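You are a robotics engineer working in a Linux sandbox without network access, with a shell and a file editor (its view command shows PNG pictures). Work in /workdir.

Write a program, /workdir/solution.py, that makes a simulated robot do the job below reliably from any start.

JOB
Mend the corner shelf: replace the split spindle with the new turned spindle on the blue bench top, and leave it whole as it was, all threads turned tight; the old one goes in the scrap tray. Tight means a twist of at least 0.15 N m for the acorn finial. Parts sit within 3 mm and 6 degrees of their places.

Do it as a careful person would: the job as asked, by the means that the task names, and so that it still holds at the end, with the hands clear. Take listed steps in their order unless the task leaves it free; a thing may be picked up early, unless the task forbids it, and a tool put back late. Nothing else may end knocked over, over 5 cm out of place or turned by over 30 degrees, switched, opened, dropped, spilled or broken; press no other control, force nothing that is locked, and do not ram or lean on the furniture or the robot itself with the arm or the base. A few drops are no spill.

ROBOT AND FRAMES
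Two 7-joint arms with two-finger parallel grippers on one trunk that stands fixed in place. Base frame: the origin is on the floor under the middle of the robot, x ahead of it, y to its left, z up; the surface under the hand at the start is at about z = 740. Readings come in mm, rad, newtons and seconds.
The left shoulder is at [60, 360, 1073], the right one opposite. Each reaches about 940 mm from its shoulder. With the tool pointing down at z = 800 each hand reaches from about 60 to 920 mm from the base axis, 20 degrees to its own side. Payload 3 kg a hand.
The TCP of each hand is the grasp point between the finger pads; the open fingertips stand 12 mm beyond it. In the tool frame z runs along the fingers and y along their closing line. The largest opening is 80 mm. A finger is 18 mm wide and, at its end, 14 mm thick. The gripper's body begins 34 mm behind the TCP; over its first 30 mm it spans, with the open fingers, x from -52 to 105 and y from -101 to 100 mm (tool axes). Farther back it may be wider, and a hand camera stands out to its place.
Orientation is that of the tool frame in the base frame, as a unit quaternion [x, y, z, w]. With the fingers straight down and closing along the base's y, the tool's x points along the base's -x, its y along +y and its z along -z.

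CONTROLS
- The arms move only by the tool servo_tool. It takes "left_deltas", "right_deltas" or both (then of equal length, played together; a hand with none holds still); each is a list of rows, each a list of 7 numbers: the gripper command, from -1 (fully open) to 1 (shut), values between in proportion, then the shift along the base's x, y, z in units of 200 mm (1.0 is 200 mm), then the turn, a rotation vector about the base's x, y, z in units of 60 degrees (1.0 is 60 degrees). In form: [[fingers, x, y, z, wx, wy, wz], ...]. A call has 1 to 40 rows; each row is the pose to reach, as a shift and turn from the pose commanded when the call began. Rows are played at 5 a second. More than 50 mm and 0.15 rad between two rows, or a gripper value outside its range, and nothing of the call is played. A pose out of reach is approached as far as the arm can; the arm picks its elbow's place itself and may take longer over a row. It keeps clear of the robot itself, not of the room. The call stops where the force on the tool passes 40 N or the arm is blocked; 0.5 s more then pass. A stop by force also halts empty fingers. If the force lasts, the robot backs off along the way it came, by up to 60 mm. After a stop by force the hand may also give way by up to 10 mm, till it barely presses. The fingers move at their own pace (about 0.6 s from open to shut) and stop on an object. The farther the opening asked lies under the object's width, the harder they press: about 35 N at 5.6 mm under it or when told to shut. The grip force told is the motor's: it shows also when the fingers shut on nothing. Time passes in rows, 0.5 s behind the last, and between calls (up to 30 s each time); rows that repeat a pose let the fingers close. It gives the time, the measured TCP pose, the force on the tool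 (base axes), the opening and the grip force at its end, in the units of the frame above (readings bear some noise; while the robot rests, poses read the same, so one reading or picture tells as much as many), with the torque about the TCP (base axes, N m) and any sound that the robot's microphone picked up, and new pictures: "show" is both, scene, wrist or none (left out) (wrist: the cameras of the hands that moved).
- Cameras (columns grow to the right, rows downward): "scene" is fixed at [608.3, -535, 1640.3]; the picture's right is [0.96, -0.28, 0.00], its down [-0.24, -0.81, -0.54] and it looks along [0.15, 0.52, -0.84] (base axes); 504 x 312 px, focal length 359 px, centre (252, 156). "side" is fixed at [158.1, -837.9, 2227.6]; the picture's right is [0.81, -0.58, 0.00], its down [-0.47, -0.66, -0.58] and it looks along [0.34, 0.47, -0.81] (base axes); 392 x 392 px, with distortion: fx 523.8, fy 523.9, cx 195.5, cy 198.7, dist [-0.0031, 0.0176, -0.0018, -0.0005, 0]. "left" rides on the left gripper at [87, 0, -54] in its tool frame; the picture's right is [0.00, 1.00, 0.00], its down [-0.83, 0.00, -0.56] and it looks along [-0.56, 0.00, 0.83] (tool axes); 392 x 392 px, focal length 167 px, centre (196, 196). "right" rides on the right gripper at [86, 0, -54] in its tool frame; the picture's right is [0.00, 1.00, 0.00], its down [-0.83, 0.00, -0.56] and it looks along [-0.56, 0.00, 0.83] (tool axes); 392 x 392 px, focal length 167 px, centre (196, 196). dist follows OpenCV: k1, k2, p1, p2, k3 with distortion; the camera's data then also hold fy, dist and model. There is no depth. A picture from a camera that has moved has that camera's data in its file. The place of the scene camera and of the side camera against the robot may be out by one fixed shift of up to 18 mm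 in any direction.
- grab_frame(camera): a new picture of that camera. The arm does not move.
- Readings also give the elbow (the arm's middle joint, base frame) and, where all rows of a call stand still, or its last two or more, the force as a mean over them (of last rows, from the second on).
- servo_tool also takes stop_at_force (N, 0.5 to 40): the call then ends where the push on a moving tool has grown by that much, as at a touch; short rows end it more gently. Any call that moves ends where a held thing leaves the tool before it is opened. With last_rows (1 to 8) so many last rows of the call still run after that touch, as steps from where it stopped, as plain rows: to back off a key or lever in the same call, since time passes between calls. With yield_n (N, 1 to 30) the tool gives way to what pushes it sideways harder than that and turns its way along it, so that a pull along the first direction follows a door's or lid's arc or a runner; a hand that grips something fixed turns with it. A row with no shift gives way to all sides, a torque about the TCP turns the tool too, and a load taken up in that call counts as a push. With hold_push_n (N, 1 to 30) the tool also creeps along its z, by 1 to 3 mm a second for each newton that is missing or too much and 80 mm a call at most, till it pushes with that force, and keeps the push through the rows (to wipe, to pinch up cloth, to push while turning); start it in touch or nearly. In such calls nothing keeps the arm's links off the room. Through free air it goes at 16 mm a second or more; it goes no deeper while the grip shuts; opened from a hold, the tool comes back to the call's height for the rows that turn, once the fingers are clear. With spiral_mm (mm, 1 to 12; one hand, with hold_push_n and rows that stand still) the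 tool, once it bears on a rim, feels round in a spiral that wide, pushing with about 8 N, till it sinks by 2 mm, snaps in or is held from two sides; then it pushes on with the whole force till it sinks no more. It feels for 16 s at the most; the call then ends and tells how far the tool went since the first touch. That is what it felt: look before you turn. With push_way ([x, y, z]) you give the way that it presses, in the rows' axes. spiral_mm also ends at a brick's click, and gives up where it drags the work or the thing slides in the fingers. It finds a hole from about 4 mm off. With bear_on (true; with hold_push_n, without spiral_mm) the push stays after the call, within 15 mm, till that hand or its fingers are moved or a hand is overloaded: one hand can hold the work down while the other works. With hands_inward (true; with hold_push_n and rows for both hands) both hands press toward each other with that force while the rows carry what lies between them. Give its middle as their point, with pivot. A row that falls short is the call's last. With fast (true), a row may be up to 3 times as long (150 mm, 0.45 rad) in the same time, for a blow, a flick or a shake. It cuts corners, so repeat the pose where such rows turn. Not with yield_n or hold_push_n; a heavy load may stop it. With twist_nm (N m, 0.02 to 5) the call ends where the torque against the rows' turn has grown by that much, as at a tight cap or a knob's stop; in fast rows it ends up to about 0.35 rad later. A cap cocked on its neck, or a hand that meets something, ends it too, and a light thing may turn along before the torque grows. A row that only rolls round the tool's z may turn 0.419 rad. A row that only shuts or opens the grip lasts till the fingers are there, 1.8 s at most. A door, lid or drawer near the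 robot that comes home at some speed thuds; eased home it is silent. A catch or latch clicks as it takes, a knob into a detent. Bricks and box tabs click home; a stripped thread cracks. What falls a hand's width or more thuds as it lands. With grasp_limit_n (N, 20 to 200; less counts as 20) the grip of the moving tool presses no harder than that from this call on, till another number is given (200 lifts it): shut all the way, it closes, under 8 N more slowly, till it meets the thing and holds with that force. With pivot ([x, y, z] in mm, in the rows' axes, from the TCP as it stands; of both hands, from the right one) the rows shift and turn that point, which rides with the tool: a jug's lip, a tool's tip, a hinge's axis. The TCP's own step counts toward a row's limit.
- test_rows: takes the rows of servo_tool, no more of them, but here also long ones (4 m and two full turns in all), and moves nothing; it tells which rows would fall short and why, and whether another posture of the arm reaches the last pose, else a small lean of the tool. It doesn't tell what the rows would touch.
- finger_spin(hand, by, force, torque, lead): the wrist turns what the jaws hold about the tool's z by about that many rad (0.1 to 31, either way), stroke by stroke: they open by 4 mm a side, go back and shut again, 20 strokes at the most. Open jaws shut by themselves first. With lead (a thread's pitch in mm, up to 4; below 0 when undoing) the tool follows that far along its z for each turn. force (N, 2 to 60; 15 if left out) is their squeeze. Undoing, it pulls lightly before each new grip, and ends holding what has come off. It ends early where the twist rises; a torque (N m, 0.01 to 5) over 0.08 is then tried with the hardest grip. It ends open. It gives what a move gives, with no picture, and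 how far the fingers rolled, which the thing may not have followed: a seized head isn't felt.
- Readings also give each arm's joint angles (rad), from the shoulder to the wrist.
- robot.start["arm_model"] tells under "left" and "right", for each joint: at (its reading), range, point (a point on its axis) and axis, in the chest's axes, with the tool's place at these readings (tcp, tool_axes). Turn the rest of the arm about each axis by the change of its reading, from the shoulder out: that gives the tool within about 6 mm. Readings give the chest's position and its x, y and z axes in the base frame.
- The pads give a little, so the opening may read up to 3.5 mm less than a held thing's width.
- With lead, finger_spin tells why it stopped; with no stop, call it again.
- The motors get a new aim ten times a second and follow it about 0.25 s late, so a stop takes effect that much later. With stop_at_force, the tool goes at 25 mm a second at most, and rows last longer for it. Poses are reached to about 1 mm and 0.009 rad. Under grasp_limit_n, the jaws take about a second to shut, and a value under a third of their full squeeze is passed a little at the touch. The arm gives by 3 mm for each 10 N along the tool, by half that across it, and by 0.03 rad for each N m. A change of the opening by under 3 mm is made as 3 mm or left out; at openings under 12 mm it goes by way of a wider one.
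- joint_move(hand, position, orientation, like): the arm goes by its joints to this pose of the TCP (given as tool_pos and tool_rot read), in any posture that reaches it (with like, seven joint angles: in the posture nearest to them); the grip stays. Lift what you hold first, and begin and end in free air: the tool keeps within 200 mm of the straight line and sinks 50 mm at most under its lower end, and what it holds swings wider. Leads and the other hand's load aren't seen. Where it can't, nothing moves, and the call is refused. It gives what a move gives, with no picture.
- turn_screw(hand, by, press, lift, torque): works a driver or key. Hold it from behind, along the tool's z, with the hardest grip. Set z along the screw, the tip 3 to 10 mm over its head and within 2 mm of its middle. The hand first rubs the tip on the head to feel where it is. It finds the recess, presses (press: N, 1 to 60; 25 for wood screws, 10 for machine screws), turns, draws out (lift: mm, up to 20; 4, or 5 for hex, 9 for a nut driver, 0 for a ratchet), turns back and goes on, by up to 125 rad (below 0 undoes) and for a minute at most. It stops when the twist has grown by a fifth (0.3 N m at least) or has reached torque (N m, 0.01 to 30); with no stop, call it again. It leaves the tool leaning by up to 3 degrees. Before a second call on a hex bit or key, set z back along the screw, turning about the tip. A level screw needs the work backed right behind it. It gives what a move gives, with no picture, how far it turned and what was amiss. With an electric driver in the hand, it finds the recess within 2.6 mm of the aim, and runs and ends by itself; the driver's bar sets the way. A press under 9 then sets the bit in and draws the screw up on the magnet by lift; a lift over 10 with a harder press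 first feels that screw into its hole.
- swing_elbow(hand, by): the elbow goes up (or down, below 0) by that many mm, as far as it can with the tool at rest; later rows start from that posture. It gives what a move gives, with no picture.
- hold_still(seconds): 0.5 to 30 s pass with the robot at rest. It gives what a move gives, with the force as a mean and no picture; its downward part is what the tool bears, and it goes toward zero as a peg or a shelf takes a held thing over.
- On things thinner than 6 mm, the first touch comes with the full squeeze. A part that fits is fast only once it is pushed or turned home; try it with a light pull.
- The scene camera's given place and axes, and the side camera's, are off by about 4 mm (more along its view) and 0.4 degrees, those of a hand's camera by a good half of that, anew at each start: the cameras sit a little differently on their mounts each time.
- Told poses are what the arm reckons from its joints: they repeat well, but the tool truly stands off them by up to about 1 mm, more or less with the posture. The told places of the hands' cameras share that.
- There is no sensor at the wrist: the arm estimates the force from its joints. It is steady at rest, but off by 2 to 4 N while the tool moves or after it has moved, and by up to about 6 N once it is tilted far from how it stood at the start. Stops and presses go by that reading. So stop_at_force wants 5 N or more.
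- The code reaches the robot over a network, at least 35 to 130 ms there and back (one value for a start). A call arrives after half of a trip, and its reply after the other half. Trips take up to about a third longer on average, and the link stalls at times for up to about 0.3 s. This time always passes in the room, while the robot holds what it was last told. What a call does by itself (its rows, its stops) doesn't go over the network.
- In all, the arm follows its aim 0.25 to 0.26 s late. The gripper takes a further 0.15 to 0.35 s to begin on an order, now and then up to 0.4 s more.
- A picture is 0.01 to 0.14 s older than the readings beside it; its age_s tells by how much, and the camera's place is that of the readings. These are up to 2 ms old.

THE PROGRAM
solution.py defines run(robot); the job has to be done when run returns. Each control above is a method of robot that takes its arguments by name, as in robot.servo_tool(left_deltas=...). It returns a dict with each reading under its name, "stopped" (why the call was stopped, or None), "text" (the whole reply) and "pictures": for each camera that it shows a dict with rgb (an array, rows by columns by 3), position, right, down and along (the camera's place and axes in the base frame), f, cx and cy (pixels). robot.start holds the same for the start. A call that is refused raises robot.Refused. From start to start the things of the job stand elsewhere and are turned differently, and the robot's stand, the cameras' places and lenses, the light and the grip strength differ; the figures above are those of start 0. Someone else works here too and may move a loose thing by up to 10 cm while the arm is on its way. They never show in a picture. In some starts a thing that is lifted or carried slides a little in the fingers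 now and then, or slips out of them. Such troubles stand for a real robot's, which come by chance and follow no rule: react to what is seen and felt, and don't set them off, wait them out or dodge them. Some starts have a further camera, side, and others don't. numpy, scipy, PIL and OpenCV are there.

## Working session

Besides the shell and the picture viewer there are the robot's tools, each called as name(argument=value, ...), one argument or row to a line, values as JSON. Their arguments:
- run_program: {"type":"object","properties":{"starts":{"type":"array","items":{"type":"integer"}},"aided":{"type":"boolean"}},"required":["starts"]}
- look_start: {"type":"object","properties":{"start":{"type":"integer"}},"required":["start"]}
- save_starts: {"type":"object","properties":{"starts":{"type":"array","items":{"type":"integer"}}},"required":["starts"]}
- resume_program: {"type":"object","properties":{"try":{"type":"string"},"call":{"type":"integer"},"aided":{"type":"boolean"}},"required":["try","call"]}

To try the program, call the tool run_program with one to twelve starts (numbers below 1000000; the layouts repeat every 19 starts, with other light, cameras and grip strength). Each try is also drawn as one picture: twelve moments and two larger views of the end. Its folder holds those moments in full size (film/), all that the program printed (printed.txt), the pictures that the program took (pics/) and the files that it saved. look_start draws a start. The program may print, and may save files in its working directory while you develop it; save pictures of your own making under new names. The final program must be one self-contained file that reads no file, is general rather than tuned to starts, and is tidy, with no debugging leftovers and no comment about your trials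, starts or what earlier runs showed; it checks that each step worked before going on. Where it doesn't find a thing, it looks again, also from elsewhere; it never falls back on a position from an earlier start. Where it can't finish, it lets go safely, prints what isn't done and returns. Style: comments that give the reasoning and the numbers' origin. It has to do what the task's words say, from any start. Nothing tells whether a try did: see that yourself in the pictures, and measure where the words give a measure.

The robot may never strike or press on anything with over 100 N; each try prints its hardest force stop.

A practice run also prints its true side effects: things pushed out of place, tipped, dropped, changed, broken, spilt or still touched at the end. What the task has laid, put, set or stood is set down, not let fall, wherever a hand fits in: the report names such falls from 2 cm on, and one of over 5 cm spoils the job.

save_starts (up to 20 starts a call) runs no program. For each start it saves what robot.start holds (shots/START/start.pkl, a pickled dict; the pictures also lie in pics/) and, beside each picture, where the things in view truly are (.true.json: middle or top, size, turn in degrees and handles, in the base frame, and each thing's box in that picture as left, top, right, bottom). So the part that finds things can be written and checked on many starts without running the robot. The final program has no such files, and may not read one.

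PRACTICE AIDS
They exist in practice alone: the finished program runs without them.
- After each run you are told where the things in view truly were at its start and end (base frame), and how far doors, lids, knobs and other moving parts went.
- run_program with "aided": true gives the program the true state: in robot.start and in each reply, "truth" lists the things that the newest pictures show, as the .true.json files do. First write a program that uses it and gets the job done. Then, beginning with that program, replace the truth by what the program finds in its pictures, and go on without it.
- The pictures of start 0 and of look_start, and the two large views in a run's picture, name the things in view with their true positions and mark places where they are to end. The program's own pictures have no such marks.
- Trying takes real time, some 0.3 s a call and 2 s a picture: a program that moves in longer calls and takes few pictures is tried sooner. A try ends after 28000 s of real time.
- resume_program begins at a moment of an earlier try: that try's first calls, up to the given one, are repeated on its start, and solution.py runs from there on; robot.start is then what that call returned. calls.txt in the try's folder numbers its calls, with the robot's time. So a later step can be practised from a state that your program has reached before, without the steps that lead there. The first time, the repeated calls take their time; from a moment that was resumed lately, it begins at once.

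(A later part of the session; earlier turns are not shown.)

```bash
cd /workdir; ls; ls src; wc -l src/*.py; cat src/a_models.py
```

```text
__pycache__
build.sh
dev.py
dimfit.py
dims.py
ed.py
fv.py
mend.py
mkdev.sh
mont.py
pics
runs
shots
slips.py
solution.py
src
start0
summ.py
t1.py
t10.py
t2.py
t3.py
t4.py
t5.py
t6.py
t7.py
t8.py
t9.py
tail.py
truth.py
vd.py
vt.py
a_models.py
b_vision.py
c_hand.py
d_job.py
  149 src/a_models.py
  231 src/b_vision.py
  157 src/c_hand.py
  454 src/d_job.py
  991 total
"""Mend the corner shelf: swap its split spindle for the new one.

The spindles are caught between the board and two rails, which three acorn
finials clamp on the posts' studs. So the finials and the rails come off and
wait on the bench, the spindles change places, and all goes back in reverse.
The right hand does the work; the left one, on whose side the scrap tray stands,
takes the old spindle away. Things are found by matching measured shapes to the
hand cameras' pictures, afresh before every grasp and every fitting.

Lengths are in mm and angles in rad. A pose is a 4 x 4 matrix.
"""
import itertools
from functools import partial

import cv2
import numpy as np
from numpy.linalg import inv
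from scipy.ndimage import map_coordinates, maximum_filter1d
from scipy.optimize import least_squares
from scipy.spatial import cKDTree
from scipy.spatial.transform import Rotation

# ---------------------------------------------------------------- the things
# Sizes are measured on close-up pictures. The shelf's frame lies on the bench
# under the corner post, x along the lower rail and y along the upper one.
BENCH = 740.0
SPAN = 197.0                # from post to post
BOARD_TOP = 20.0
RAIL_SEAT = 80.0            # the posts' shoulders
RAIL_TOP = 98.0
STUD_TOP = 105.0
TENON = 8.0                 # length of a spindle's round end
POSTS = [(0.0, SPAN), (0.0, 0.0), (SPAN, 0.0)]
SOCKETS = [(SPAN * k / 4, 0.0) for k in (1, 2, 3)] + [(0.0, SPAN * k / 4) for k in (1, 2, 3)]

# What a surface looks like; NOTHING is the bench, OTHER any thing but the one looked for.
NOTHING, DARK, STEEL, WOOD, PALE, RED, OTHER, HIDDEN = range(8)


class Failed(Exception):
    """A step did not work out."""


class Dropped(Failed):
    """What the hand held has slipped out."""


def pose(x=0.0, y=0.0, z=0.0, yaw=0.0, pitch=0.0):
    result = np.eye(4)
    result[:3, :3] = Rotation.from_euler("ZY", [yaw, pitch]).as_matrix()
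    result[:3, 3] = x, y, z
    return result


def moved(frame, points):
    return np.asarray(points, float) @ frame[:3, :3].T + frame[:3, 3]


def raised(frame, height):
    return pose(z=height) @ frame


def gap(a, b):
    return np.linalg.norm(a[:3, 3] - b[:3, 3])


def twist(a, b):
    return Rotation.from_matrix(a[:3, :3] @ b[:3, :3].T).magnitude()


def yaw_of(frame):
    return np.arctan2(-frame[0, 1], frame[1, 1])


def wrapped(angle):
    return (angle + np.pi) % (2 * np.pi) - np.pi


def prism(look, corners, low, high):
    """A convex piece: its look, and points some 10 mm apart along its edges."""
    corners = np.array(corners, float)
    rim = np.vstack([np.linspace(a, b, int(np.linalg.norm(b - a) / 10) + 1, endpoint=False)
                     for a, b in zip(corners, np.roll(corners, -1, axis=0))])
    return look, np.array([(x, y, z) for z in (low, high) for x, y in rim])


def box(look, x0, x1, half_width, low, high):
    return prism(look, [(x0, -half_width), (x1, -half_width), (x1, half_width), (x0, half_width)], low, high)


def turned(look, *sections):
    """The convex pieces of a lathe-turned thing; a section lists (height, radius)."""
    angles = np.linspace(0, 2 * np.pi, 20, endpoint=False)
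    return [(look, np.array([(r * np.cos(a), r * np.sin(a), z) for z, r in section for a in angles]))
            for section in sections]


def placed(shape, frame):
    return [(look, moved(frame, points)) for look, points in shape]


FINIAL = turned(DARK, [(0, 10.2), (2.5, 10.2), (7.5, 7.7)], [(7.5, 7.7), (13.5, 12.6), (25, 12.6), (38, 1.7)])
SPINDLE = turned(WOOD, [(0, 2.5), (1.5, 4), (8, 4)], [(8, 7), (12, 7), (16, 5)],
                 [(16, 5), (30, 7.5), (46, 7.5), (60, 5)],
                 [(60, 5), (64, 7), (68, 7)], [(68, 4), (74.5, 4), (76, 2.5)])
POST = (turned(WOOD, [(20, 11), (29, 11), (34, 8)], [(34, 8), (50, 11), (66, 8)], [(66, 8), (71, 11), (80, 11)])
        + turned(STEEL, [(RAIL_SEAT, 3), (89, 3)], [(89, 3), (RAIL_TOP, 3)], [(RAIL_TOP, 3), (STUD_TOP, 3)]))
ARC = [(240 * np.cos(a) - 18, 240 * np.sin(a) - 18) for a in np.linspace(0, np.pi / 2, 40)]
BOARD = [prism(WOOD, [(-18, -18)] + ARC, 0, BOARD_TOP)] + [p for xy in POSTS for p in placed(POST, pose(*xy))]
# A rail's frame lies on its underside, midway between its stud holes, with the half lap at -x.
HOLE = turned(DARK, [(0, 3.6)])
RAIL_BAR = [box(WOOD, -86.5, 114.5, 12, 0, 18)] + placed(HOLE, pose(SPAN / 2, 0, 18))
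LOWER_RAIL = RAIL_BAR + [box(WOOD, -110.5, -86.5, 12, 0, 9)] + placed(HOLE, pose(-SPAN / 2, 0, 9))
UPPER_RAIL = RAIL_BAR + [box(WOOD, -110.5, -86.5, 12, 9, 18)] + placed(HOLE, pose(-SPAN / 2, 0, 18))
# The block that holds the new spindle, about that spindle.
BLOCK = [box(PALE, -35, 85, 25, 0, 19)]
TRAY = [box(RED, -75, 75, 55, 0, 35)]


class Thing:
    """Something on the bench, or else on a base: another thing or a hand. Its place is told from there."""

    def __init__(self, name, shape, base=None, place=None, hold=0.0, width=0.0):
        self.name, self.shape, self.base, self.place = name, shape, base, place
        self.seat = place                       # where it belongs
        self.hold, self.width = hold, width     # how high the fingers take it, and how thick it is there

    @property
    def pose(self):
        return self.base.pose @ self.place if self.base else self.place

    @property
    def root(self):
        return self.base if isinstance(self.base, Thing) else self


def pieces_of(things):
    return [piece for thing in things if thing.root.place is not None for piece in placed(thing.shape, thing.pose)]


def points_of(pieces):
    return np.vstack([np.zeros((0, 3))] + [points for _, points in pieces])


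def middle(pieces):
    points = points_of(pieces)
    return (points.min(0) + points.max(0))[:2] / 2
```

```bash
cd /workdir; cat src/b_vision.py; cat src/c_hand.py
```

```text
# -------------------------------------------------------------------- seeing
def ramp(value, low, high):
    return np.clip((value - low) / (high - low), 0, 1)


def spaced(corners, gap):
    """Points gap apart round a polygon, and the side that each lies on."""
    loop = np.vstack([corners, corners[:1]])
    along = np.r_[0, np.cumsum(np.linalg.norm(np.diff(loop, axis=0), axis=1))]
    marks = np.arange(gap / 2, along[-1], gap)
    return np.column_stack([np.interp(marks, along, c) for c in loop.T]), np.searchsorted(along, marks) - 1


class Picture:
    """A hand camera's picture, with its geometry and its colours sorted."""

    def __init__(self, shot, tool, opening, mount):
        self.rgb = shot["rgb"].astype(np.float32)
        self.position = np.array(shot["position"], float)
        self.axes = np.array([shot["right"], shot["down"], shot["along"]], float)
        self.focal, self.centre = shot["f"], np.array([shot["cx"], shot["cy"]]) - 0.5
        self.tool, self.mount = tool, mount
        # Colour ratios don't change with shadows; the constant tames the grain in the dark.
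        red, green, blue = cv2.GaussianBlur(self.rgb, (0, 0), 0.6).transpose(2, 0, 1)
        self.warmth = (red - blue) / (red + blue + 12)
        self.redness = (red - green) / (red + green + 12)
        self.light = np.log(red + green + blue + 30)
        # The bench is blue to grey (warmth under 0.05), wood 0.2 to 0.5, the tray's redness about 0.5.
        cool = 1 - ramp(self.warmth, 0.05, 0.12)
        self.red = ramp(self.redness, 0.28, 0.38) * ramp(blue / (green + 5), 0.6, 0.75)
        self.wood = (1 - cool) * (1 - self.red)
        fingers = [[(x, side * (opening / 2 + y), z) for x in (-10, 10)
                    for y, z in ((2, 12), (15, 12), (30, -36), (2, -45), (30, -45))] for side in (-1, 1)]
        palm = [(x, y, z) for x, z in ((25, -34), (25, -52)) for y in (-100, 100)]
        body = [(HIDDEN, np.array(points)) for points in fingers + [palm]]
        self.hidden = cv2.dilate(self.draw(placed(body, tool)), np.ones((11, 11), np.uint8)) > 0
        # Paper is at least half as bright again as the bench.
        usual = np.median(self.light[~self.hidden & (cool >= cool[~self.hidden].max() / 2)])
        self.paper = cool * ramp(self.light - usual, 0.36, 0.46)
        self.bench = cool - self.paper

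    def seen_from(self, points, mount=None):
        """Points in the camera's axes; mount is the camera's small shift and turn off its told place."""
        mount = self.mount if mount is None else mount
        local = (points - self.position) @ self.axes.T
        return local + mount[:3] + np.cross(mount[3:], local)

    def project(self, points, mount=None):
        local = self.seen_from(points, mount)
        return self.centre + self.focal * local[..., :2] / np.maximum(local[..., 2:], 1.0)

    def outlines(self, pieces):
        """Each piece's look and outline, back to front: the camera is above, so higher pieces hide lower ones."""
        def order(piece):
            look, points = piece
            return round(points[:, 2].min()), look, -np.linalg.norm(points.mean(0) - self.position)
        for look, points in sorted(pieces, key=order):
            points = points[self.seen_from(points)[:, 2] > 12]
            if len(points) > 2:
                yield look, points[cv2.convexHull(self.project(points).astype(np.float32), returnPoints=False)[:, 0]]

    def draw(self, pieces):
        """What each pixel should look like."""
        looks = np.zeros(self.rgb.shape[:2], np.uint8)
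        for look, outline in self.outlines(pieces):
            cv2.fillConvexPoly(looks, np.round(self.project(outline) * 16).astype(np.int32), look, shift=4)
        return looks

    @staticmethod
    def read(image, pixels, order=1, outside=0):
        return map_coordinates(image, [pixels[..., 1], pixels[..., 0]], order=order, cval=outside)

    def from_above(self, image, xs, ys, z, unseen=0.0):
        """An image spread on the level z, indexed by x and y."""
        grid = np.stack(np.meshgrid(xs, ys, [z], indexing="ij"), axis=-1)[:, :, 0]
        return self.read(np.where(self.hidden, np.float32(unseen), image), self.project(grid), outside=unseen)

    def edges(self, pieces, others, reach):
        """Look for the pieces' outlines within reach pixels of where they are expected.

        Gives outline points, their outward normals in the picture, the pixels where
        the edge was found, and whether it was distinct there.
        """
        looks = self.draw(pieces + [(max(look, OTHER), points) for look, points in others])
        looks[self.hidden] = HIDDEN
        points, normals, kinds = [np.zeros((0, 3))], [np.zeros((0, 2))], []
        for look, outline in self.outlines(pieces):
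            marks, sides = spaced(outline, np.clip(np.ptp(outline, axis=0).max() / 20, 0.4, 2.5))
            side = (self.project(np.roll(outline, -1, axis=0)) - self.project(outline))[sides]
            points.append(marks)
            normals.append(side[:, ::-1] * [1, -1] / (np.linalg.norm(side, axis=1, keepdims=True) + 1e-9))
            kinds += [look] * len(marks)
        points, normals, kinds = np.vstack(points), np.vstack(normals), np.array(kinds)
        pixels = self.project(points)
        deep, inner, outer, beyond, far = (self.read(looks, pixels + step * normals, 0, HIDDEN)
                                           for step in (-3, -1, 1.5, 3.5, reach))
        usable = ((inner == kinds) & (outer != kinds) & (outer == beyond) & (deep != HIDDEN) & (far != HIDDEN)
                  & (kinds != STEEL) & (np.isin(outer, (NOTHING, PALE, OTHER)) | (outer == WOOD) & (kinds == DARK)))
        points, normals, kinds, pixels, outer = (a[usable] for a in (points, normals, kinds, pixels, outer))

        # Across an edge, the measure that tells the two sides apart falls by 0.1 or more within 2 pixels.
        steps = np.arange(-reach - 1, reach + 1.01, 0.25)
        lines = pixels[:, None] + steps[:, None] * normals[:, None]
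        profiles = np.array([self.read(image, lines) for image in (self.warmth, self.redness, self.light)])
        (warmer, redder, lighter), steps = profiles[..., :-8] - profiles[..., 8:], steps[4:-4]
        # Against another thing, either side may be the lighter or the warmer one.
        fall = np.select([test[:, None] for test in (outer != NOTHING, kinds == DARK, kinds == RED)],
                         [np.sqrt(warmer ** 2 + redder ** 2 + (0.3 * lighter) ** 2), np.hypot(warmer, 0.15 * lighter),
                          redder], warmer)
        peaks = np.where(fall == maximum_filter1d(fall, 9), np.minimum(fall, 0.25), 0)
        best = np.argmax(peaks * (1 - 0.5 * (steps / reach) ** 2), axis=1)
        distinct = (fall[np.arange(len(best)), best] > 0.07) & (np.abs(steps[best]) < reach)
        found = pixels + steps[best][:, None] * normals

        # Ratios favour the brighter side, so the edge is then set where the two colours mix half and half.
        steps = np.linspace(-2, 2, 17)
        lines = found[:, None] + steps[:, None] * normals[:, None]
        colours = np.stack([self.read(self.rgb[..., c], lines) for c in range(3)], axis=-1)
        contrast = colours[:, :3].mean(1) - colours[:, -3:].mean(1)
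        share = np.einsum("nsc,nc->ns", colours - colours[:, -3:].mean(1, keepdims=True), contrast)
        share = np.clip(share / ((contrast ** 2).sum(1, keepdims=True) + 1e-6), 0, 1)
        found += np.clip(4 * (share.mean(1) - 0.5), -1, 1)[:, None] * normals
        return points, normals, found, distinct


def nudge(change):
    result = np.eye(4)
    result[:3, :3] = Rotation.from_rotvec(change[3:]).as_matrix()
    result[:3, 3] = change[:3]
    return result


# How far a fit may expect to shift and turn something, along and about x, y and z.
ON_BENCH = np.array([8, 8, 0, 0, 0, 0.1])
MOUNT_ERROR = np.array([2.5, 2.5, 3.5, 0.005, 0.005, 0.005])    # from the robot's data sheet


def fit(shape, start, pictures, others=(), freedom=ON_BENCH, axes=None, calibrate=False, reaches=(8, 5, 3, 2.5)):
    """Move a shape till its outlines lie on the pictures' edges.

    Gives its pose and the share of its outline that then matches. With calibrate, the
    camera's place on the hand is corrected as well, which needs views from all round.
    """
    frame = np.eye(4) if axes is None else axes.copy()
    if axes is None:
        frame[:3, 3] = start[:3, 3]
    rest = inv(frame) @ start
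    values, match = np.zeros(12 if calibrate else 6), 0.0

    def where(v):
        return frame @ nudge(v[:6] * freedom) @ rest

    def misses(v, sightings):
        now, mount = where(v), v[6:] * MOUNT_ERROR if calibrate else None
        return np.concatenate([((picture.project(moved(now, points), mount) - found) * normals).sum(1)
                               for picture, points, normals, found in sightings])

    for reach in reaches:
        now, sightings, expected = where(values), [], 0
        for picture in pictures:
            points, normals, found, distinct = picture.edges(placed(shape, now), list(others), reach)
            sightings.append((picture, moved(inv(now), points[distinct]), normals[distinct], found[distinct]))
            expected += len(points)
        if expected < 12:
            return start, 0.0
        values = least_squares(lambda v: np.r_[misses(v, sightings), np.repeat(v, 25) / 5], values,
                               loss="cauchy", f_scale=reach / 5, max_nfev=15).x
        if calibrate:
            pictures[0].mount[:] = values[6:] * MOUNT_ERROR
        match = np.sum(np.abs(misses(values, sightings)) < 1.2) / expected
    return where(values), match


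def search(shape, picture, centre, radius, others=(), yaws=np.radians(np.arange(0, 360, 5))):
    """Find a shape on the bench within radius of centre. Gives what fit gives.

    The likely places are those where its colour fills it and bare bench surrounds it;
    the outline decides between them.
    """
    chance = np.random.default_rng(0)
    sizes = np.array([np.linalg.norm(np.ptp(points, axis=0)) ** 1.5 for _, points in shape])
    inside = np.array([points.mean(0) + np.sqrt(chance.uniform(0.1, 0.9)) * (chance.choice(points) - points.mean(0))
                       for _, points in (shape[k] for k in chance.choice(len(shape), 240, p=sizes / sizes.sum()))])
    corners = points_of(shape)
    plan = np.vstack([corners[:, :2] + 8 * np.array([np.cos(a), np.sin(a)]) for a in np.arange(8) * np.pi / 4])
    loop = cv2.convexHull(plan.astype(np.float32))[:, 0]
    around = np.pad(spaced(loop, cv2.arcLength(loop, True) / 50)[0], ((0, 0), (0, 1)))

    step = 4.0 if radius > 200 else 2.5
    pad = int(np.linalg.norm(plan, axis=1).max() / step) + 2
    count = 2 * int(radius / step) + 1
    xs, ys = (c + step * (np.arange(count + 2 * pad) - count // 2 - pad) for c in centre[:2])
    taken = cv2.dilate(picture.draw(others), np.ones((3, 3), np.uint8)) > 0
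    own = {RED: picture.red, PALE: picture.wood + picture.paper}.get(shape[0][0], picture.wood)
    own = np.where(taken, np.float32(0.3), own)
    levels = np.round(inside[:, 2] / 5).astype(int)
    layers = {k: picture.from_above(own, xs, ys, BENCH + 5 * k, 0.5) for k in set(levels)}
    # The bench shows beside a thing's foot on its near side, and beside its top on the far side.
    bare = np.max([picture.from_above(np.where(taken, np.float32(0.7), picture.bench + picture.paper / 2), xs, ys, BENCH + z, 0.6)
                   for z in np.linspace(0, corners[:, 2].max(), 4)], axis=0)
    tests = [(inside, [layers[k] for k in levels]), (around, [bare] * len(around))]
    finds = []
    for yaw in yaws:
        score = 1.0
        for points, layers in tests:
            cells = np.round(moved(pose(yaw=yaw), points)[:, :2] / step).astype(int) + pad
            score = score * sum(layer[i:i + count, j:j + count] for layer, (i, j) in zip(layers, cells)) / len(cells)
        i, j = np.unravel_index(score.argmax(), score.shape)
        finds.append((score[i, j], pose(xs[i + pad], ys[j + pad], BENCH, yaw)))
    tried = []
    for score, start in sorted(finds, key=lambda find: -find[0]):
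        if score > 0.4 and len(tried) < 6 and all(twist(start, other) > 0.3 for other, _, _, _ in tried):
            tried.append((start, score, *fit(shape, start, [picture], others, reaches=(8, 8, 5, 3, 2.5))))
    return max(tried, key=lambda t: t[1] * t[3])[2:] if tried else (None, 0.0)


def blemish(picture, spindle, others):
    """How sharply light and dark alternate across a spindle's belly, or None if it isn't in view."""
    towards = picture.position - spindle[:3, 3]
    angles = np.arctan2(towards[1], towards[0]) + np.linspace(-0.65, 0.65, 9)
    points = spindle[:3, 3] + [[(7 * np.cos(a), 7 * np.sin(a), z) for a in angles] for z in range(24, 53, 2)]
    pixels = picture.project(points)
    covered = picture.read((picture.hidden | (picture.draw(others) > 0)).astype(np.uint8), pixels, 0, 1).any(1)
    if covered.mean() > 0.4 or np.hypot(*towards[:2]) < 0.5 * towards[2]:
        return None
    light = picture.read(np.log(picture.rgb.sum(2) + 30), pixels[~covered])
    # A sound spindle only shades off evenly to its sides.
    shading = np.polyval(np.polyfit(angles, light.mean(0), 1), angles)
    return np.std(light - shading)


# -------------------------------------------------------------------- moving
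ROLL_ROW = 0.415            # a row that only rolls may turn 0.419
STROKE = 5.39               # 13 such rows; the wrist's whole range is 5.72


def tool_pose(point, yaw, lean=0.0):
    """Fingers down, the camera looking along yaw; a lean above 0 lowers the camera's side."""
    return pose(*point, yaw, np.pi - lean)


class Hand:
    """One arm. Every move is asked for from the measured pose, so repeating it corrects it."""

    def __init__(self, robot, side):
        self.robot, self.side, self.reply = robot, side, robot.start
        mirror = 1 if side == "right" else -1
        self.shoulder = np.array([60, -360 * mirror, 1073.0])
        self.mid_roll = 0.785 * mirror      # the yaw off the arm's direction with the wrist mid-range
        self.rest = tool_pose((400, -520 * mirror, 1120), 0)
        self.mount = np.zeros(6)
        self.opening = 80.0
        self.load = None

    def reading(self, name):
        return self.reply[f"{self.side}_{name}"]

    @property
    def pose(self):
        result = pose(*self.reading("tool_pos"))
        result[:3, :3] = Rotation.from_quat(self.reading("tool_rot")).as_matrix()
        return result

    def look(self):
        shot = self.robot.grab_frame(camera=self.side)["pictures"][self.side]
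        return Picture(shot, self.pose, self.reading("grip_width"), self.mount)

    def polar(self, tool):
        """Distance, bearing, height, wrist roll and lean: paths straight in these stay within reach."""
        x, y, _ = tool[:3, 3] - self.shoulder
        bearing = np.arctan2(y, x)
        return np.array([np.hypot(x, y), bearing, tool[2, 3], wrapped(yaw_of(tool) - bearing - self.mid_roll),
                         np.arctan2(-tool[2, 0], -tool[2, 2])])

    def from_polar(self, distance, bearing, z, roll, lean):
        x, y = self.shoulder[:2] + distance * np.array([np.cos(bearing), np.sin(bearing)])
        return tool_pose((x, y, z), bearing + self.mid_roll + roll, lean)

    def nearest(self, tool):
        """The nearest pose in easy reach, for looking."""
        far = np.sqrt(760 ** 2 - (tool[2, 3] + 210 - self.shoulder[2]) ** 2)
        return self.from_polar(*np.clip(self.polar(tool), [350, -2, 0, -2.6, -1], [far, 2, 2000, 2.6, 1]))

    def spare_reach(self, tool):
        """The wrist, 210 mm behind the TCP, gets 300 to 805 mm from the shoulder and rolls 2.86 either way."""
        wrist = moved(tool, (0, 0, -210)) - self.shoulder
        return min(790 - np.linalg.norm(wrist), np.hypot(*wrist[:2]) - 310, 100 * (2.8 - abs(self.polar(tool)[3])))

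    def call(self, control, **arguments):
        self.reply = getattr(self.robot, control)(**arguments)
        if self.load and self.reading("grip_width") < 5:
            raise Dropped(f"the {self.unload().name} slipped out of the fingers")
        return self.reply["stopped"]

    def play(self, rows, **options):
        """Play rows of (opening, shift, turn); tells whether they were stopped."""
        deltas = [[1 - opening / 40, *(np.array(shift) / 200).tolist(), *(np.array(turn) / np.radians(60)).tolist()]
                  for opening, shift, turn in rows]
        self.opening = rows[-1][0]
        return self.call("servo_tool", **{f"{self.side}_deltas": deltas}, **options)

    def fingers(self, opening):
        self.play([(opening, (0, 0, 0), (0, 0, 0))], grasp_limit_n=200)

    def move(self, target, step):
        """Head for a pose, step mm to a row, for at most half a turn."""
        now = self.pose
        start, end = self.polar(now), self.polar(target)
        change = end - start
        length = np.linalg.norm(change[:3] * [1, max(start[0], end[0]), 1])
        count = int(max(length / step, (abs(change[1] + change[3]) + abs(change[4])) / 0.135)) + 1
        path = [self.from_polar(*p) for p in np.linspace(start, end, count + 1)[1:]] + [target]
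        if self.play([(self.opening, (p - now)[:3, 3], Rotation.from_matrix((p @ inv(now))[:3, :3]).as_rotvec())
                      for p in path[:22]]):
            raise Failed(f"the {self.side} hand was stopped on its way to {np.round(target[:3, 3])}")

    def go(self, target, step=40.0):
        """Go to a pose through what should be free air."""
        for _ in range(6):
            if gap(self.pose, target) < 2.5 and twist(self.pose, target) < 0.03:
                return
            self.move(target, step)
        raise Failed(f"the {self.side} hand can't get to {np.round(target[:3, 3])}")

    def settle(self, target):
        """Close the last millimetre, which the joints' friction leaves."""
        for _ in range(3):
            if np.hypot(*(self.pose - target)[:2, 3]) > 0.3 or twist(self.pose, target) > 0.005:
                self.move(target, 5)

    def feel_down(self, z, step=5.0):
        """Sink to a height or till something is touched; gives the height reached.

        The force reading wanders by a few newtons, so a stop counts only if a second try gets no deeper.
        """
        for _ in range(4):
            before = self.pose[2, 3]
            count = min(39, int(abs(before - z) / step) + 1)
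            rows = [(self.opening, (0, 0, dz), (0, 0, 0)) for dz in np.linspace(0, z - before, count + 1)[1:]]
            stopped = self.play(rows, stop_at_force=6)
            if not stopped or self.pose[2, 3] < z + 4 or before - self.pose[2, 3] < 1:
                break
        return self.pose[2, 3]

    def roll_to_end(self, way):
        """Wind the wrist back so that a whole stroke is free; way is 1 for anticlockwise from above."""
        by = self.reading("joint angles")[6] * np.sign(self.mid_roll) + self.mid_roll - way * STROKE / 2
        turns = np.linspace(0, by, int(abs(by) / ROLL_ROW) + 2)[1:]
        self.play([(self.opening, (0, 0, 0), (0, 0, turn)) for turn in turns])

    def stroke(self, way, squeeze, keep=False):
        """Grip, turn by a stroke while following the 1 mm thread, and unless keep, let go and wind back."""
        rise = way * STROKE / (2 * np.pi)
        shares = np.linspace(0, 1, 14)
        rows = [(0, (0, 0, rise * s), (0, 0, way * STROKE * s)) for s in [*shares, 1]]
        if not keep:
            rows += [(36, (0, 0, rise), (0, 0, way * STROKE * s)) for s in shares[::-1]]
        if self.play(rows, grasp_limit_n=squeeze):
            raise Failed("a finial can't be turned")

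    def grip(self, thing):
        self.fingers(0)
        if not thing.width - 4 < self.reading("grip_width") < thing.width + 2:
            raise Failed(f"the {thing.name} isn't between the fingers")

    def take(self, thing):
        """Count a gripped thing as the load. The jaws have centred and squared it."""
        place = inv(self.pose) @ thing.pose
        turn = wrapped(yaw_of(thing.pose) - yaw_of(self.pose))
        square = pose(yaw=np.pi * np.round(turn / np.pi) - turn if "rail" in thing.name else -turn)
        self.load, thing.base, thing.place = thing, self, pose(y=-place[1, 3]) @ place @ square

    def unload(self):
        thing, self.load = self.load, None
        thing.base, thing.place = None, thing.pose
        return thing


def clearance(tool, opening, points):
    """The least distance between points and the hand: its fingers, palm, back and camera as boxes."""
    inner, outer = opening / 2, opening / 2 + 22
    boxes = np.array([[(-11, inner, -34), (11, outer, 12)], [(-11, -outer, -34), (11, -inner, 12)],
                      [(-33, -102, -200), (33, 102, -34)], [(-55, -45, -200), (0, 45, -40)],
                      [(0, -22, -100), (106, 22, -32)]])
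    local = moved(inv(tool), points)[:, None]
    return np.linalg.norm(np.maximum(0, np.maximum(boxes[:, 0] - local, local - boxes[:, 1])), axis=2).min(initial=100)
```

```bash
cd /workdir; sed -n 1,330p src/d_job.py
```

```text
# ------------------------------------------------------------------- the job
YAWS = np.radians(np.arange(0, 360, 10))
LEAN = 0.61
CELL = 5.0
XS, YS = np.arange(150, 1100, CELL), np.arange(-900, 600, CELL)
# How far a load may have slid in the fingers, along and about the tool's axes.
IN_HAND = np.array([3, 1.5, 3, 0, 0.06, 0.005])


class Job:
    def __init__(self, robot):
        self.robot, self.right, self.left = robot, Hand(robot, "right"), Hand(robot, "left")
        self.shelf, self.block, self.tray = Thing("shelf", BOARD, width=24), Thing("block", BLOCK), Thing("tray", TRAY)
        self.spindles = [Thing("spindle", SPINDLE, self.shelf, pose(*xy, BOARD_TOP - TENON), 56, 15) for xy in SOCKETS]
        self.new, self.old = Thing("new spindle", SPINDLE, self.block, pose(z=11), 56, 15), None
        self.rails = [Thing("lower rail", LOWER_RAIL, self.shelf, pose(SPAN / 2, 0, RAIL_SEAT), 14, 24),
                      Thing("upper rail", UPPER_RAIL, self.shelf, pose(0, SPAN / 2, RAIL_SEAT, np.pi / 2), 14, 24)]
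        self.finials = [Thing(f"{name} finial", FINIAL, self.shelf, pose(*xy, RAIL_TOP), 19.5, 25)
                        for name, xy in zip(("first", "corner", "third"), POSTS)]
        self.things = [self.shelf, self.block, self.tray, self.new] + self.spindles + self.rails + self.finials
        self.bare = np.zeros((len(XS), len(YS)), np.uint8)      # bench with nothing unknown on it
        self.leaflet = np.zeros((0, 3))
        self.dragged = np.zeros(2)

    # ---- knowing where things are
    def scene(self, root):
        """The pieces of a thing and its parts, in its own frame, and all other pieces in the room's."""
        body = root.shape + [piece for t in self.things if t.base is root for piece in placed(t.shape, t.place)]
        held = [hand.load for hand in (self.right, self.left) if hand.load not in (None, root)]
        others = pieces_of(t for t in self.things if t.root is not root and t not in held)
        return body, others + [(HIDDEN, points) for _, points in pieces_of(held)]

    def obstacles(self, *but):
        standing = [t for t in self.things if t not in but and not isinstance(t.base, Hand)]
        return np.vstack([points_of(pieces_of(standing)), self.leaflet])

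    def look_down(self, hand, spot, height, turn=0.0):
        """A picture with a spot of the bench in its middle; the camera sits 87 mm back and looks 29 degrees ahead."""
        yaw = np.arctan2(*(spot - hand.shoulder[:2])[::-1]) + turn
        back = 0.55 * (height + 54) - 87
        self.travel(hand, hand.nearest(pose(*spot, BENCH, yaw) @ tool_pose((-back, 0, height), 0)))
        return hand.look()

    def seek(self, hand, thing):
        """Look for a thing from high up: where it last was, then all over the bench."""
        body, others = self.scene(thing)
        height, radius = (230, 170) if thing in self.finials else (400, 330)
        spots = [] if thing.place is None else [middle(placed(body, thing.place))]
        spots += list(np.array([(620, -150), (620, 200), (500, -480), (400, -150), (780, -400)]))
        for turn, spot in itertools.product((0, 0.8), spots):
            for _ in range(2):          # a find at the picture's side is checked in the middle of another
                picture = self.look_down(hand, spot, height, turn)
                place, match = search(body, picture, spot, radius, self.scene(thing)[1])
                if match < 0.45:
                    break
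                aimed, spot = spot, middle(placed(body, place))
                if np.linalg.norm(spot - aimed) < radius / 4:
                    thing.place = place
                    return picture
        raise Failed(f"the {thing.name} can't be found")

    def chart(self, picture):
        """Note where the picture shows bare bench. What known things cover counts as bare: they are kept track of."""
        known = cv2.dilate(picture.draw(pieces_of(self.things)), np.ones((9, 9), np.uint8)) > 0
        bare = cv2.medianBlur(np.where(known, np.float32(1), picture.bench), 5)
        seen = picture.from_above(bare, XS, YS, BENCH, unseen=-100)
        self.bare[seen >= 0] = seen[seen >= 0] > 0.5

    def room(self, points):
        """How far points are from anything but bare bench; the floor beyond the bench's rim doesn't count."""
        _, labels = cv2.connectedComponents(self.bare, connectivity=4)
        top = labels == np.bincount(labels[self.bare > 0]).argmax()
        distances = CELL * cv2.distanceTransform(top.astype(np.uint8), cv2.DIST_L2, 5)
        return map_coordinates(distances, [(points[..., 0] - XS[0]) / CELL, (points[..., 1] - YS[0]) / CELL], order=0)

    def survey(self):
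        self.travel(self.left, self.left.rest)
        pictures = [self.seek(self.right, thing) for thing in (self.shelf, self.tray, self.block)]
        pictures.append(self.look_down(self.right, np.array([440, -440]), 400))
        for picture in pictures:
            self.chart(picture)
        # The instruction leaflet stands behind the work and leans back by 20 degrees.
        paper = sum(p.from_above(p.paper * (p.draw(pieces_of(self.things)) == 0), XS, YS, BENCH) for p in pictures[:3])
        paper = cv2.morphologyEx((paper > 0.5).astype(np.uint8), cv2.MORPH_OPEN, np.ones((3, 3), np.uint8))
        count, labels = cv2.connectedComponents(paper)
        if count > 1:
            cells = np.argwhere(labels == np.bincount(labels[paper > 0]).argmax())
            foot, _ = spaced(cv2.convexHull(cells)[:, 0] * CELL + [XS[0], YS[0]], 15)
            self.leaflet = np.array([(x + 0.36 * z, y, BENCH + z) for x, y in foot for z in range(0, 200, 20)])

    def calibrate(self, hand):
        """Look at the shelf from four sides, which shows where the camera truly sits on the hand."""
        views = [((SPAN / 2, 30, 152), -np.pi / 2), ((30, SPAN / 2, 152), np.pi),
                 ((SPAN / 2, 10, 170), np.pi / 2), ((10, SPAN / 2, 170), 0)]
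        views = [hand.nearest(self.shelf.pose @ tool_pose(*view)) for view in views]
        hand.fingers(80)
        pictures = []
        for view in sorted(views, key=lambda view: -hand.polar(view)[3]):
            self.travel(hand, view)
            pictures.append(hand.look())
        body, others = self.scene(self.shelf)
        hand.mount[:] = 0
        place, match = fit(body, self.shelf.pose, pictures, others, calibrate=True)
        if match < 0.75:
            hand.mount[:] = 0
            self.seek(hand, self.shelf)
            raise Failed("the views of the shelf don't agree")
        self.shelf.place = place
        return pictures

    def find_split(self):
        self.make_room()
        pictures = self.calibrate(self.right)
        above = pieces_of(self.rails + self.finials)
        marks = [max(blemish(picture, spindle.pose, above) or 0 for picture in pictures) for spindle in self.spindles]
        if max(marks) < 1.2 * sorted(marks)[-2]:
            raise Failed("no spindle stands out as split")
        self.old = self.spindles[np.argmax(marks)]
        self.old.name = "split spindle"

    def check_load(self, hand, picture):
        """Measure how the load sits in the fingers: it may have slid."""
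        thing = hand.load
        others = self.scene(thing)[1]
        rail = thing in self.rails
        freedom = IN_HAND * (1 if rail else [0.1, 1, 1, 0, 0.3, 0])
        found, match = fit(thing.shape, thing.pose, [picture], others, freedom / 3, hand.pose, reaches=(4, 4, 3, 2.5))
        if match < 0.8:
            for x, z in itertools.product((-4, -2, 0, 2, 4) if rail else [0], (0, 4)):
                start = hand.pose @ pose(x, 0, z) @ thing.place
                other, better = fit(thing.shape, start, [picture], others, freedom, hand.pose)
                if better > max(0.75, match + 0.1):
                    found, match = other, better
        if match > 0.6:
            thing.place = inv(hand.pose) @ found

    # ---- getting about
    def safe_height(self, hand, tool):
        """The height at which the fingertips, the camera and the load pass 12 mm over everything."""
        low = [(0, 0, 12), (106, 0, -32)]
        if hand.load:
            low = np.vstack([low, points_of(placed(hand.load.shape, hand.load.place))])
        tops = points_of(pieces_of(t for t in self.things if not isinstance(t.base, Hand)))[:, 2]
        return max(tops, default=BENCH) + 12 - (low @ tool[2, :3]).min()

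    def aloft(self, hand, tool):
        return raised(tool, max(0, self.safe_height(hand, tool) - tool[2, 3]))

    def travel(self, hand, target):
        """Go up, across and down."""
        hand.go(self.aloft(hand, hand.pose), 25)
        hand.go(self.aloft(hand, target))
        hand.go(target, 25)

    def best(self, hand, tools, opening, *but):
        """Of these poses one with room round the hand and reach to spare, and then with little roll to get there."""
        points = self.obstacles(*but)

        def merit(tool):
            near = points[np.linalg.norm(points - tool[:3, 3], axis=1) < 180]
            room, reach = clearance(tool, opening, near), hand.spare_reach(tool)
            roll = abs(hand.polar(tool)[3] - hand.polar(hand.pose)[3])
            return min(room - 1, reach) > 0, min(room, 12) + min(reach, 24) / 4 - 1.5 * roll
        tool = max(tools, key=merit, default=None)
        if tool is None or not merit(tool)[0]:
            raise Failed(f"the {hand.side} hand has no room or reach for that")
        return tool

    def approach(self, hand, thing, plan, height):
        """Come to hover height over plan(), a pose that depends on where the thing is; gives that pose.

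        Someone may have moved the thing, so it is looked at from a safe height first, then from close by.
        """
        root, least, seen = thing.root, 0.7, False
        for _ in range(8):
            aim = plan()
            hover = raised(aim, height)
            close = seen and np.hypot(*(hover - hand.pose)[:2, 3]) < 10 and twist(hover, hand.pose) < 0.2
            if close:
                hand.go(hover, 25)
            else:
                self.travel(hand, self.aloft(hand, hover))
            picture = hand.look()
            body, others = self.scene(root)
            place, match = fit(body, root.pose, [picture], others)
            seen = match >= least
            if not seen:
                self.seek(hand, root)
                least = 0.45
                continue
            root.place = place
            if hand.load:
                self.check_load(hand, picture)
            aim = plan()
            if gap(raised(aim, height), hand.pose) < 5 and twist(aim, hand.pose) < 0.05:
                return aim
        raise Failed(f"the {thing.name} can't be made out")

    def straddle(self, hand, thing, plan):
        """Bring the open fingers down round a thing."""
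        hand.fingers(thing.width + 22)
        target = self.approach(hand, thing, plan, 48)
        hand.go(raised(target, 48))
        if hand.feel_down(target[2, 3]) > target[2, 3] + 4:
            raise Failed(f"the fingers met something on their way to the {thing.name}")
        hand.settle(target)
        return target

    @staticmethod
    def grasps(thing, frame, lean=0.0):
        """A rail is held 6 mm off its middle, so that the camera sees a stud hole; round things from any side."""
        if "rail" in thing.name:
            return [frame @ pose(yaw=yaw) @ tool_pose((-6, 0, thing.hold), 0) for yaw in (0, np.pi)]
        return [tool_pose(moved(frame, (0, 0, thing.hold)), yaw, lean) for yaw in YAWS]

    def pick(self, hand, thing, lean=0.0):
        def plan():
            tools = self.grasps(thing, thing.pose, lean)
            if thing in self.rails:     # the same hold has to reach the shelf
                fittings = self.grasps(thing, self.shelf.pose @ thing.seat)
                tools = [tool for tool, fitting in zip(tools, fittings) if hand.spare_reach(fitting) > 5]
            return self.best(hand, tools, thing.width + 22, thing)
        self.straddle(hand, thing, plan)
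        hand.grip(thing)
        self.lift(hand, thing)

    def lift(self, hand, thing):
        """Draw a gripped thing straight up, slowly while studs or a socket guide it."""
        step = 5 if thing.base else 15
        hand.take(thing)
        hand.go(raised(hand.pose, 32), step)
        self.check_load(hand, hand.look())

    def set_down(self, hand, target):
        """Lower the load till it touches, and let go."""
        hand.go(raised(target, 12), 20)
        if hand.feel_down(target[2, 3] - 1.5, 2) > target[2, 3] + 5:
            raise Failed(f"something is in the way of the {hand.load.name}")
        hand.fingers(hand.unload().width + 22)

    def free_spots(self, hand):
        """Poses of the hand that stand its load on bare bench, nearest to the shelf first."""
        thing, points = hand.load, self.obstacles()
        ends = np.array([(x, 0, 0) for x in (np.linspace(-110, 110, 12) if thing in self.rails else [0])])
        frames = [pose(x, y, BENCH, yaw) for x, y in itertools.product(XS[::5], YS[::5])
                  if 370 < np.hypot(*(hand.shoulder[:2] - (x, y))) < 700 for yaw in (YAWS[::3] if len(ends) > 1 else [0])]
        feet = np.array([moved(frame, ends)[:, :2] for frame in frames])
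        # Open fingers reach 45 mm out; the palm 107 mm, and it comes down to 46 mm over the bench.
        free = ((self.room(feet).min(1) > 45) & (cKDTree(points[:, :2]).query(feet)[0].min(1) > 60)
                & (cKDTree(points[points[:, 2] > BENCH + 42, :2]).query(feet.mean(1))[0] > 125))
        order = np.argsort(np.linalg.norm(feet.mean(1) - middle(pieces_of([self.shelf])), axis=1), kind="stable")
        tools = [frames[k] @ inv(thing.place) for k in order if free[k]]
        return [tool for tool in tools if hand.spare_reach(tool) > 40]

    def park(self, hand):
        """Stand the load on a spot that a last look shows to be bare."""
        thing = hand.load
        for _ in range(4):
            spots = self.free_spots(hand)
            if not spots:
                break
            target = self.best(hand, spots[:6], thing.width + 22)
            self.travel(hand, self.aloft(hand, target))
            picture = hand.look()
            self.chart(picture)
            if any(gap(target, spot) + twist(target, spot) < 0.1 for spot in self.free_spots(hand)):
                place = target @ thing.place
                self.check_load(hand, picture)
                self.set_down(hand, place @ inv(thing.place))
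                thing.place = place
                return
        raise Failed(f"there is no free spot for the {thing.name}")

    # ---- moving the whole shelf
    def make_room(self):
        """Slide the shelf, as little as will do, if the hands can't work on it where it is."""
        def slack(shift):
            posts = moved(self.shelf.pose, [(*xy, 0) for xy in POSTS])[:, :2] + shift
            reaches = np.linalg.norm(posts - self.right.shoulder[:2], axis=1)
            # Turning a finial swings the camera round at 107 mm, 150 mm over the bench.
            sheet = self.leaflet[self.leaflet[:, 2] > BENCH + 130, :2]
            return min(765 - reaches.max(), reaches.min() - 335, cKDTree(sheet).query(posts)[0].min() - 118)
        if slack(np.zeros(2)) >= 0:
            return
        outline = moved(self.shelf.pose, BOARD[0][1])[:, :2]
        others = cKDTree(self.obstacles(*(t for t in self.things if t.root is self.shelf))[:, :2])
        berth = min(20, others.query(outline)[0].min() - 1)
        for shift in sorted(itertools.product(range(-200, 201, 5), repeat=2), key=np.linalg.norm):
            if slack(shift) >= 10:
                swept = np.vstack([outline + share * np.array(shift) for share in np.linspace(0.2, 1, 5)])
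                if others.query(swept)[0].min() >= berth and self.room(swept).min() > 0:
                    return self.drag(np.array(shift, float))
        raise Failed("there is no place to slide the shelf to")

    def drag(self, shift):
        """Slide the shelf by a rail, held where the palm and the camera fit between the finials, or else by a post."""
        def plan():
            tools = [rail.pose @ pose(yaw=yaw) @ tool_pose((28, 0, rail.hold), 0)
                     for rail in self.rails if rail.base is self.shelf for yaw in (0, np.pi)]
            tools = tools or [self.shelf.pose @ tool_pose((*xy, RAIL_SEAT), yaw) for xy in POSTS for yaw in YAWS]
            return self.best(hand, [tool for tool in tools if hand.spare_reach(pose(*shift) @ tool) > 0], 46)
        hand = self.right
        self.straddle(hand, self.shelf, plan)
        hand.grip(self.shelf)
        hand.go(pose(*shift) @ hand.pose, 6)
        self.shelf.place = pose(*shift) @ self.shelf.place
        self.dragged += shift
        hand.fingers(46)

    def slide_back(self):
        if self.dragged.any():
            self.drag(-self.dragged)

    # ---- taking apart
    def wound(self, finial, frame, way):
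        """The hold on a finial that stands at frame, with the wrist wound back for a stroke that way."""
        distance, bearing, z, _, _ = self.right.polar(raised(frame, finial.hold))
        return self.right.from_polar(distance, bearing, z, -way * STROKE / 2, 0)

    def unscrew(self, finial):
        """The thread is some six turns long; eight strokes make nearly seven."""
        hand = self.right
        self.straddle(hand, finial, lambda: self.wound(finial, finial.pose, 1))
        hand.roll_to_end(1)
        hand.grip(finial)
        for k in range(8):
            hand.stroke(1, 20 if k else 200, keep=k == 7)
        hand.grip(finial)
        self.lift(hand, finial)
```

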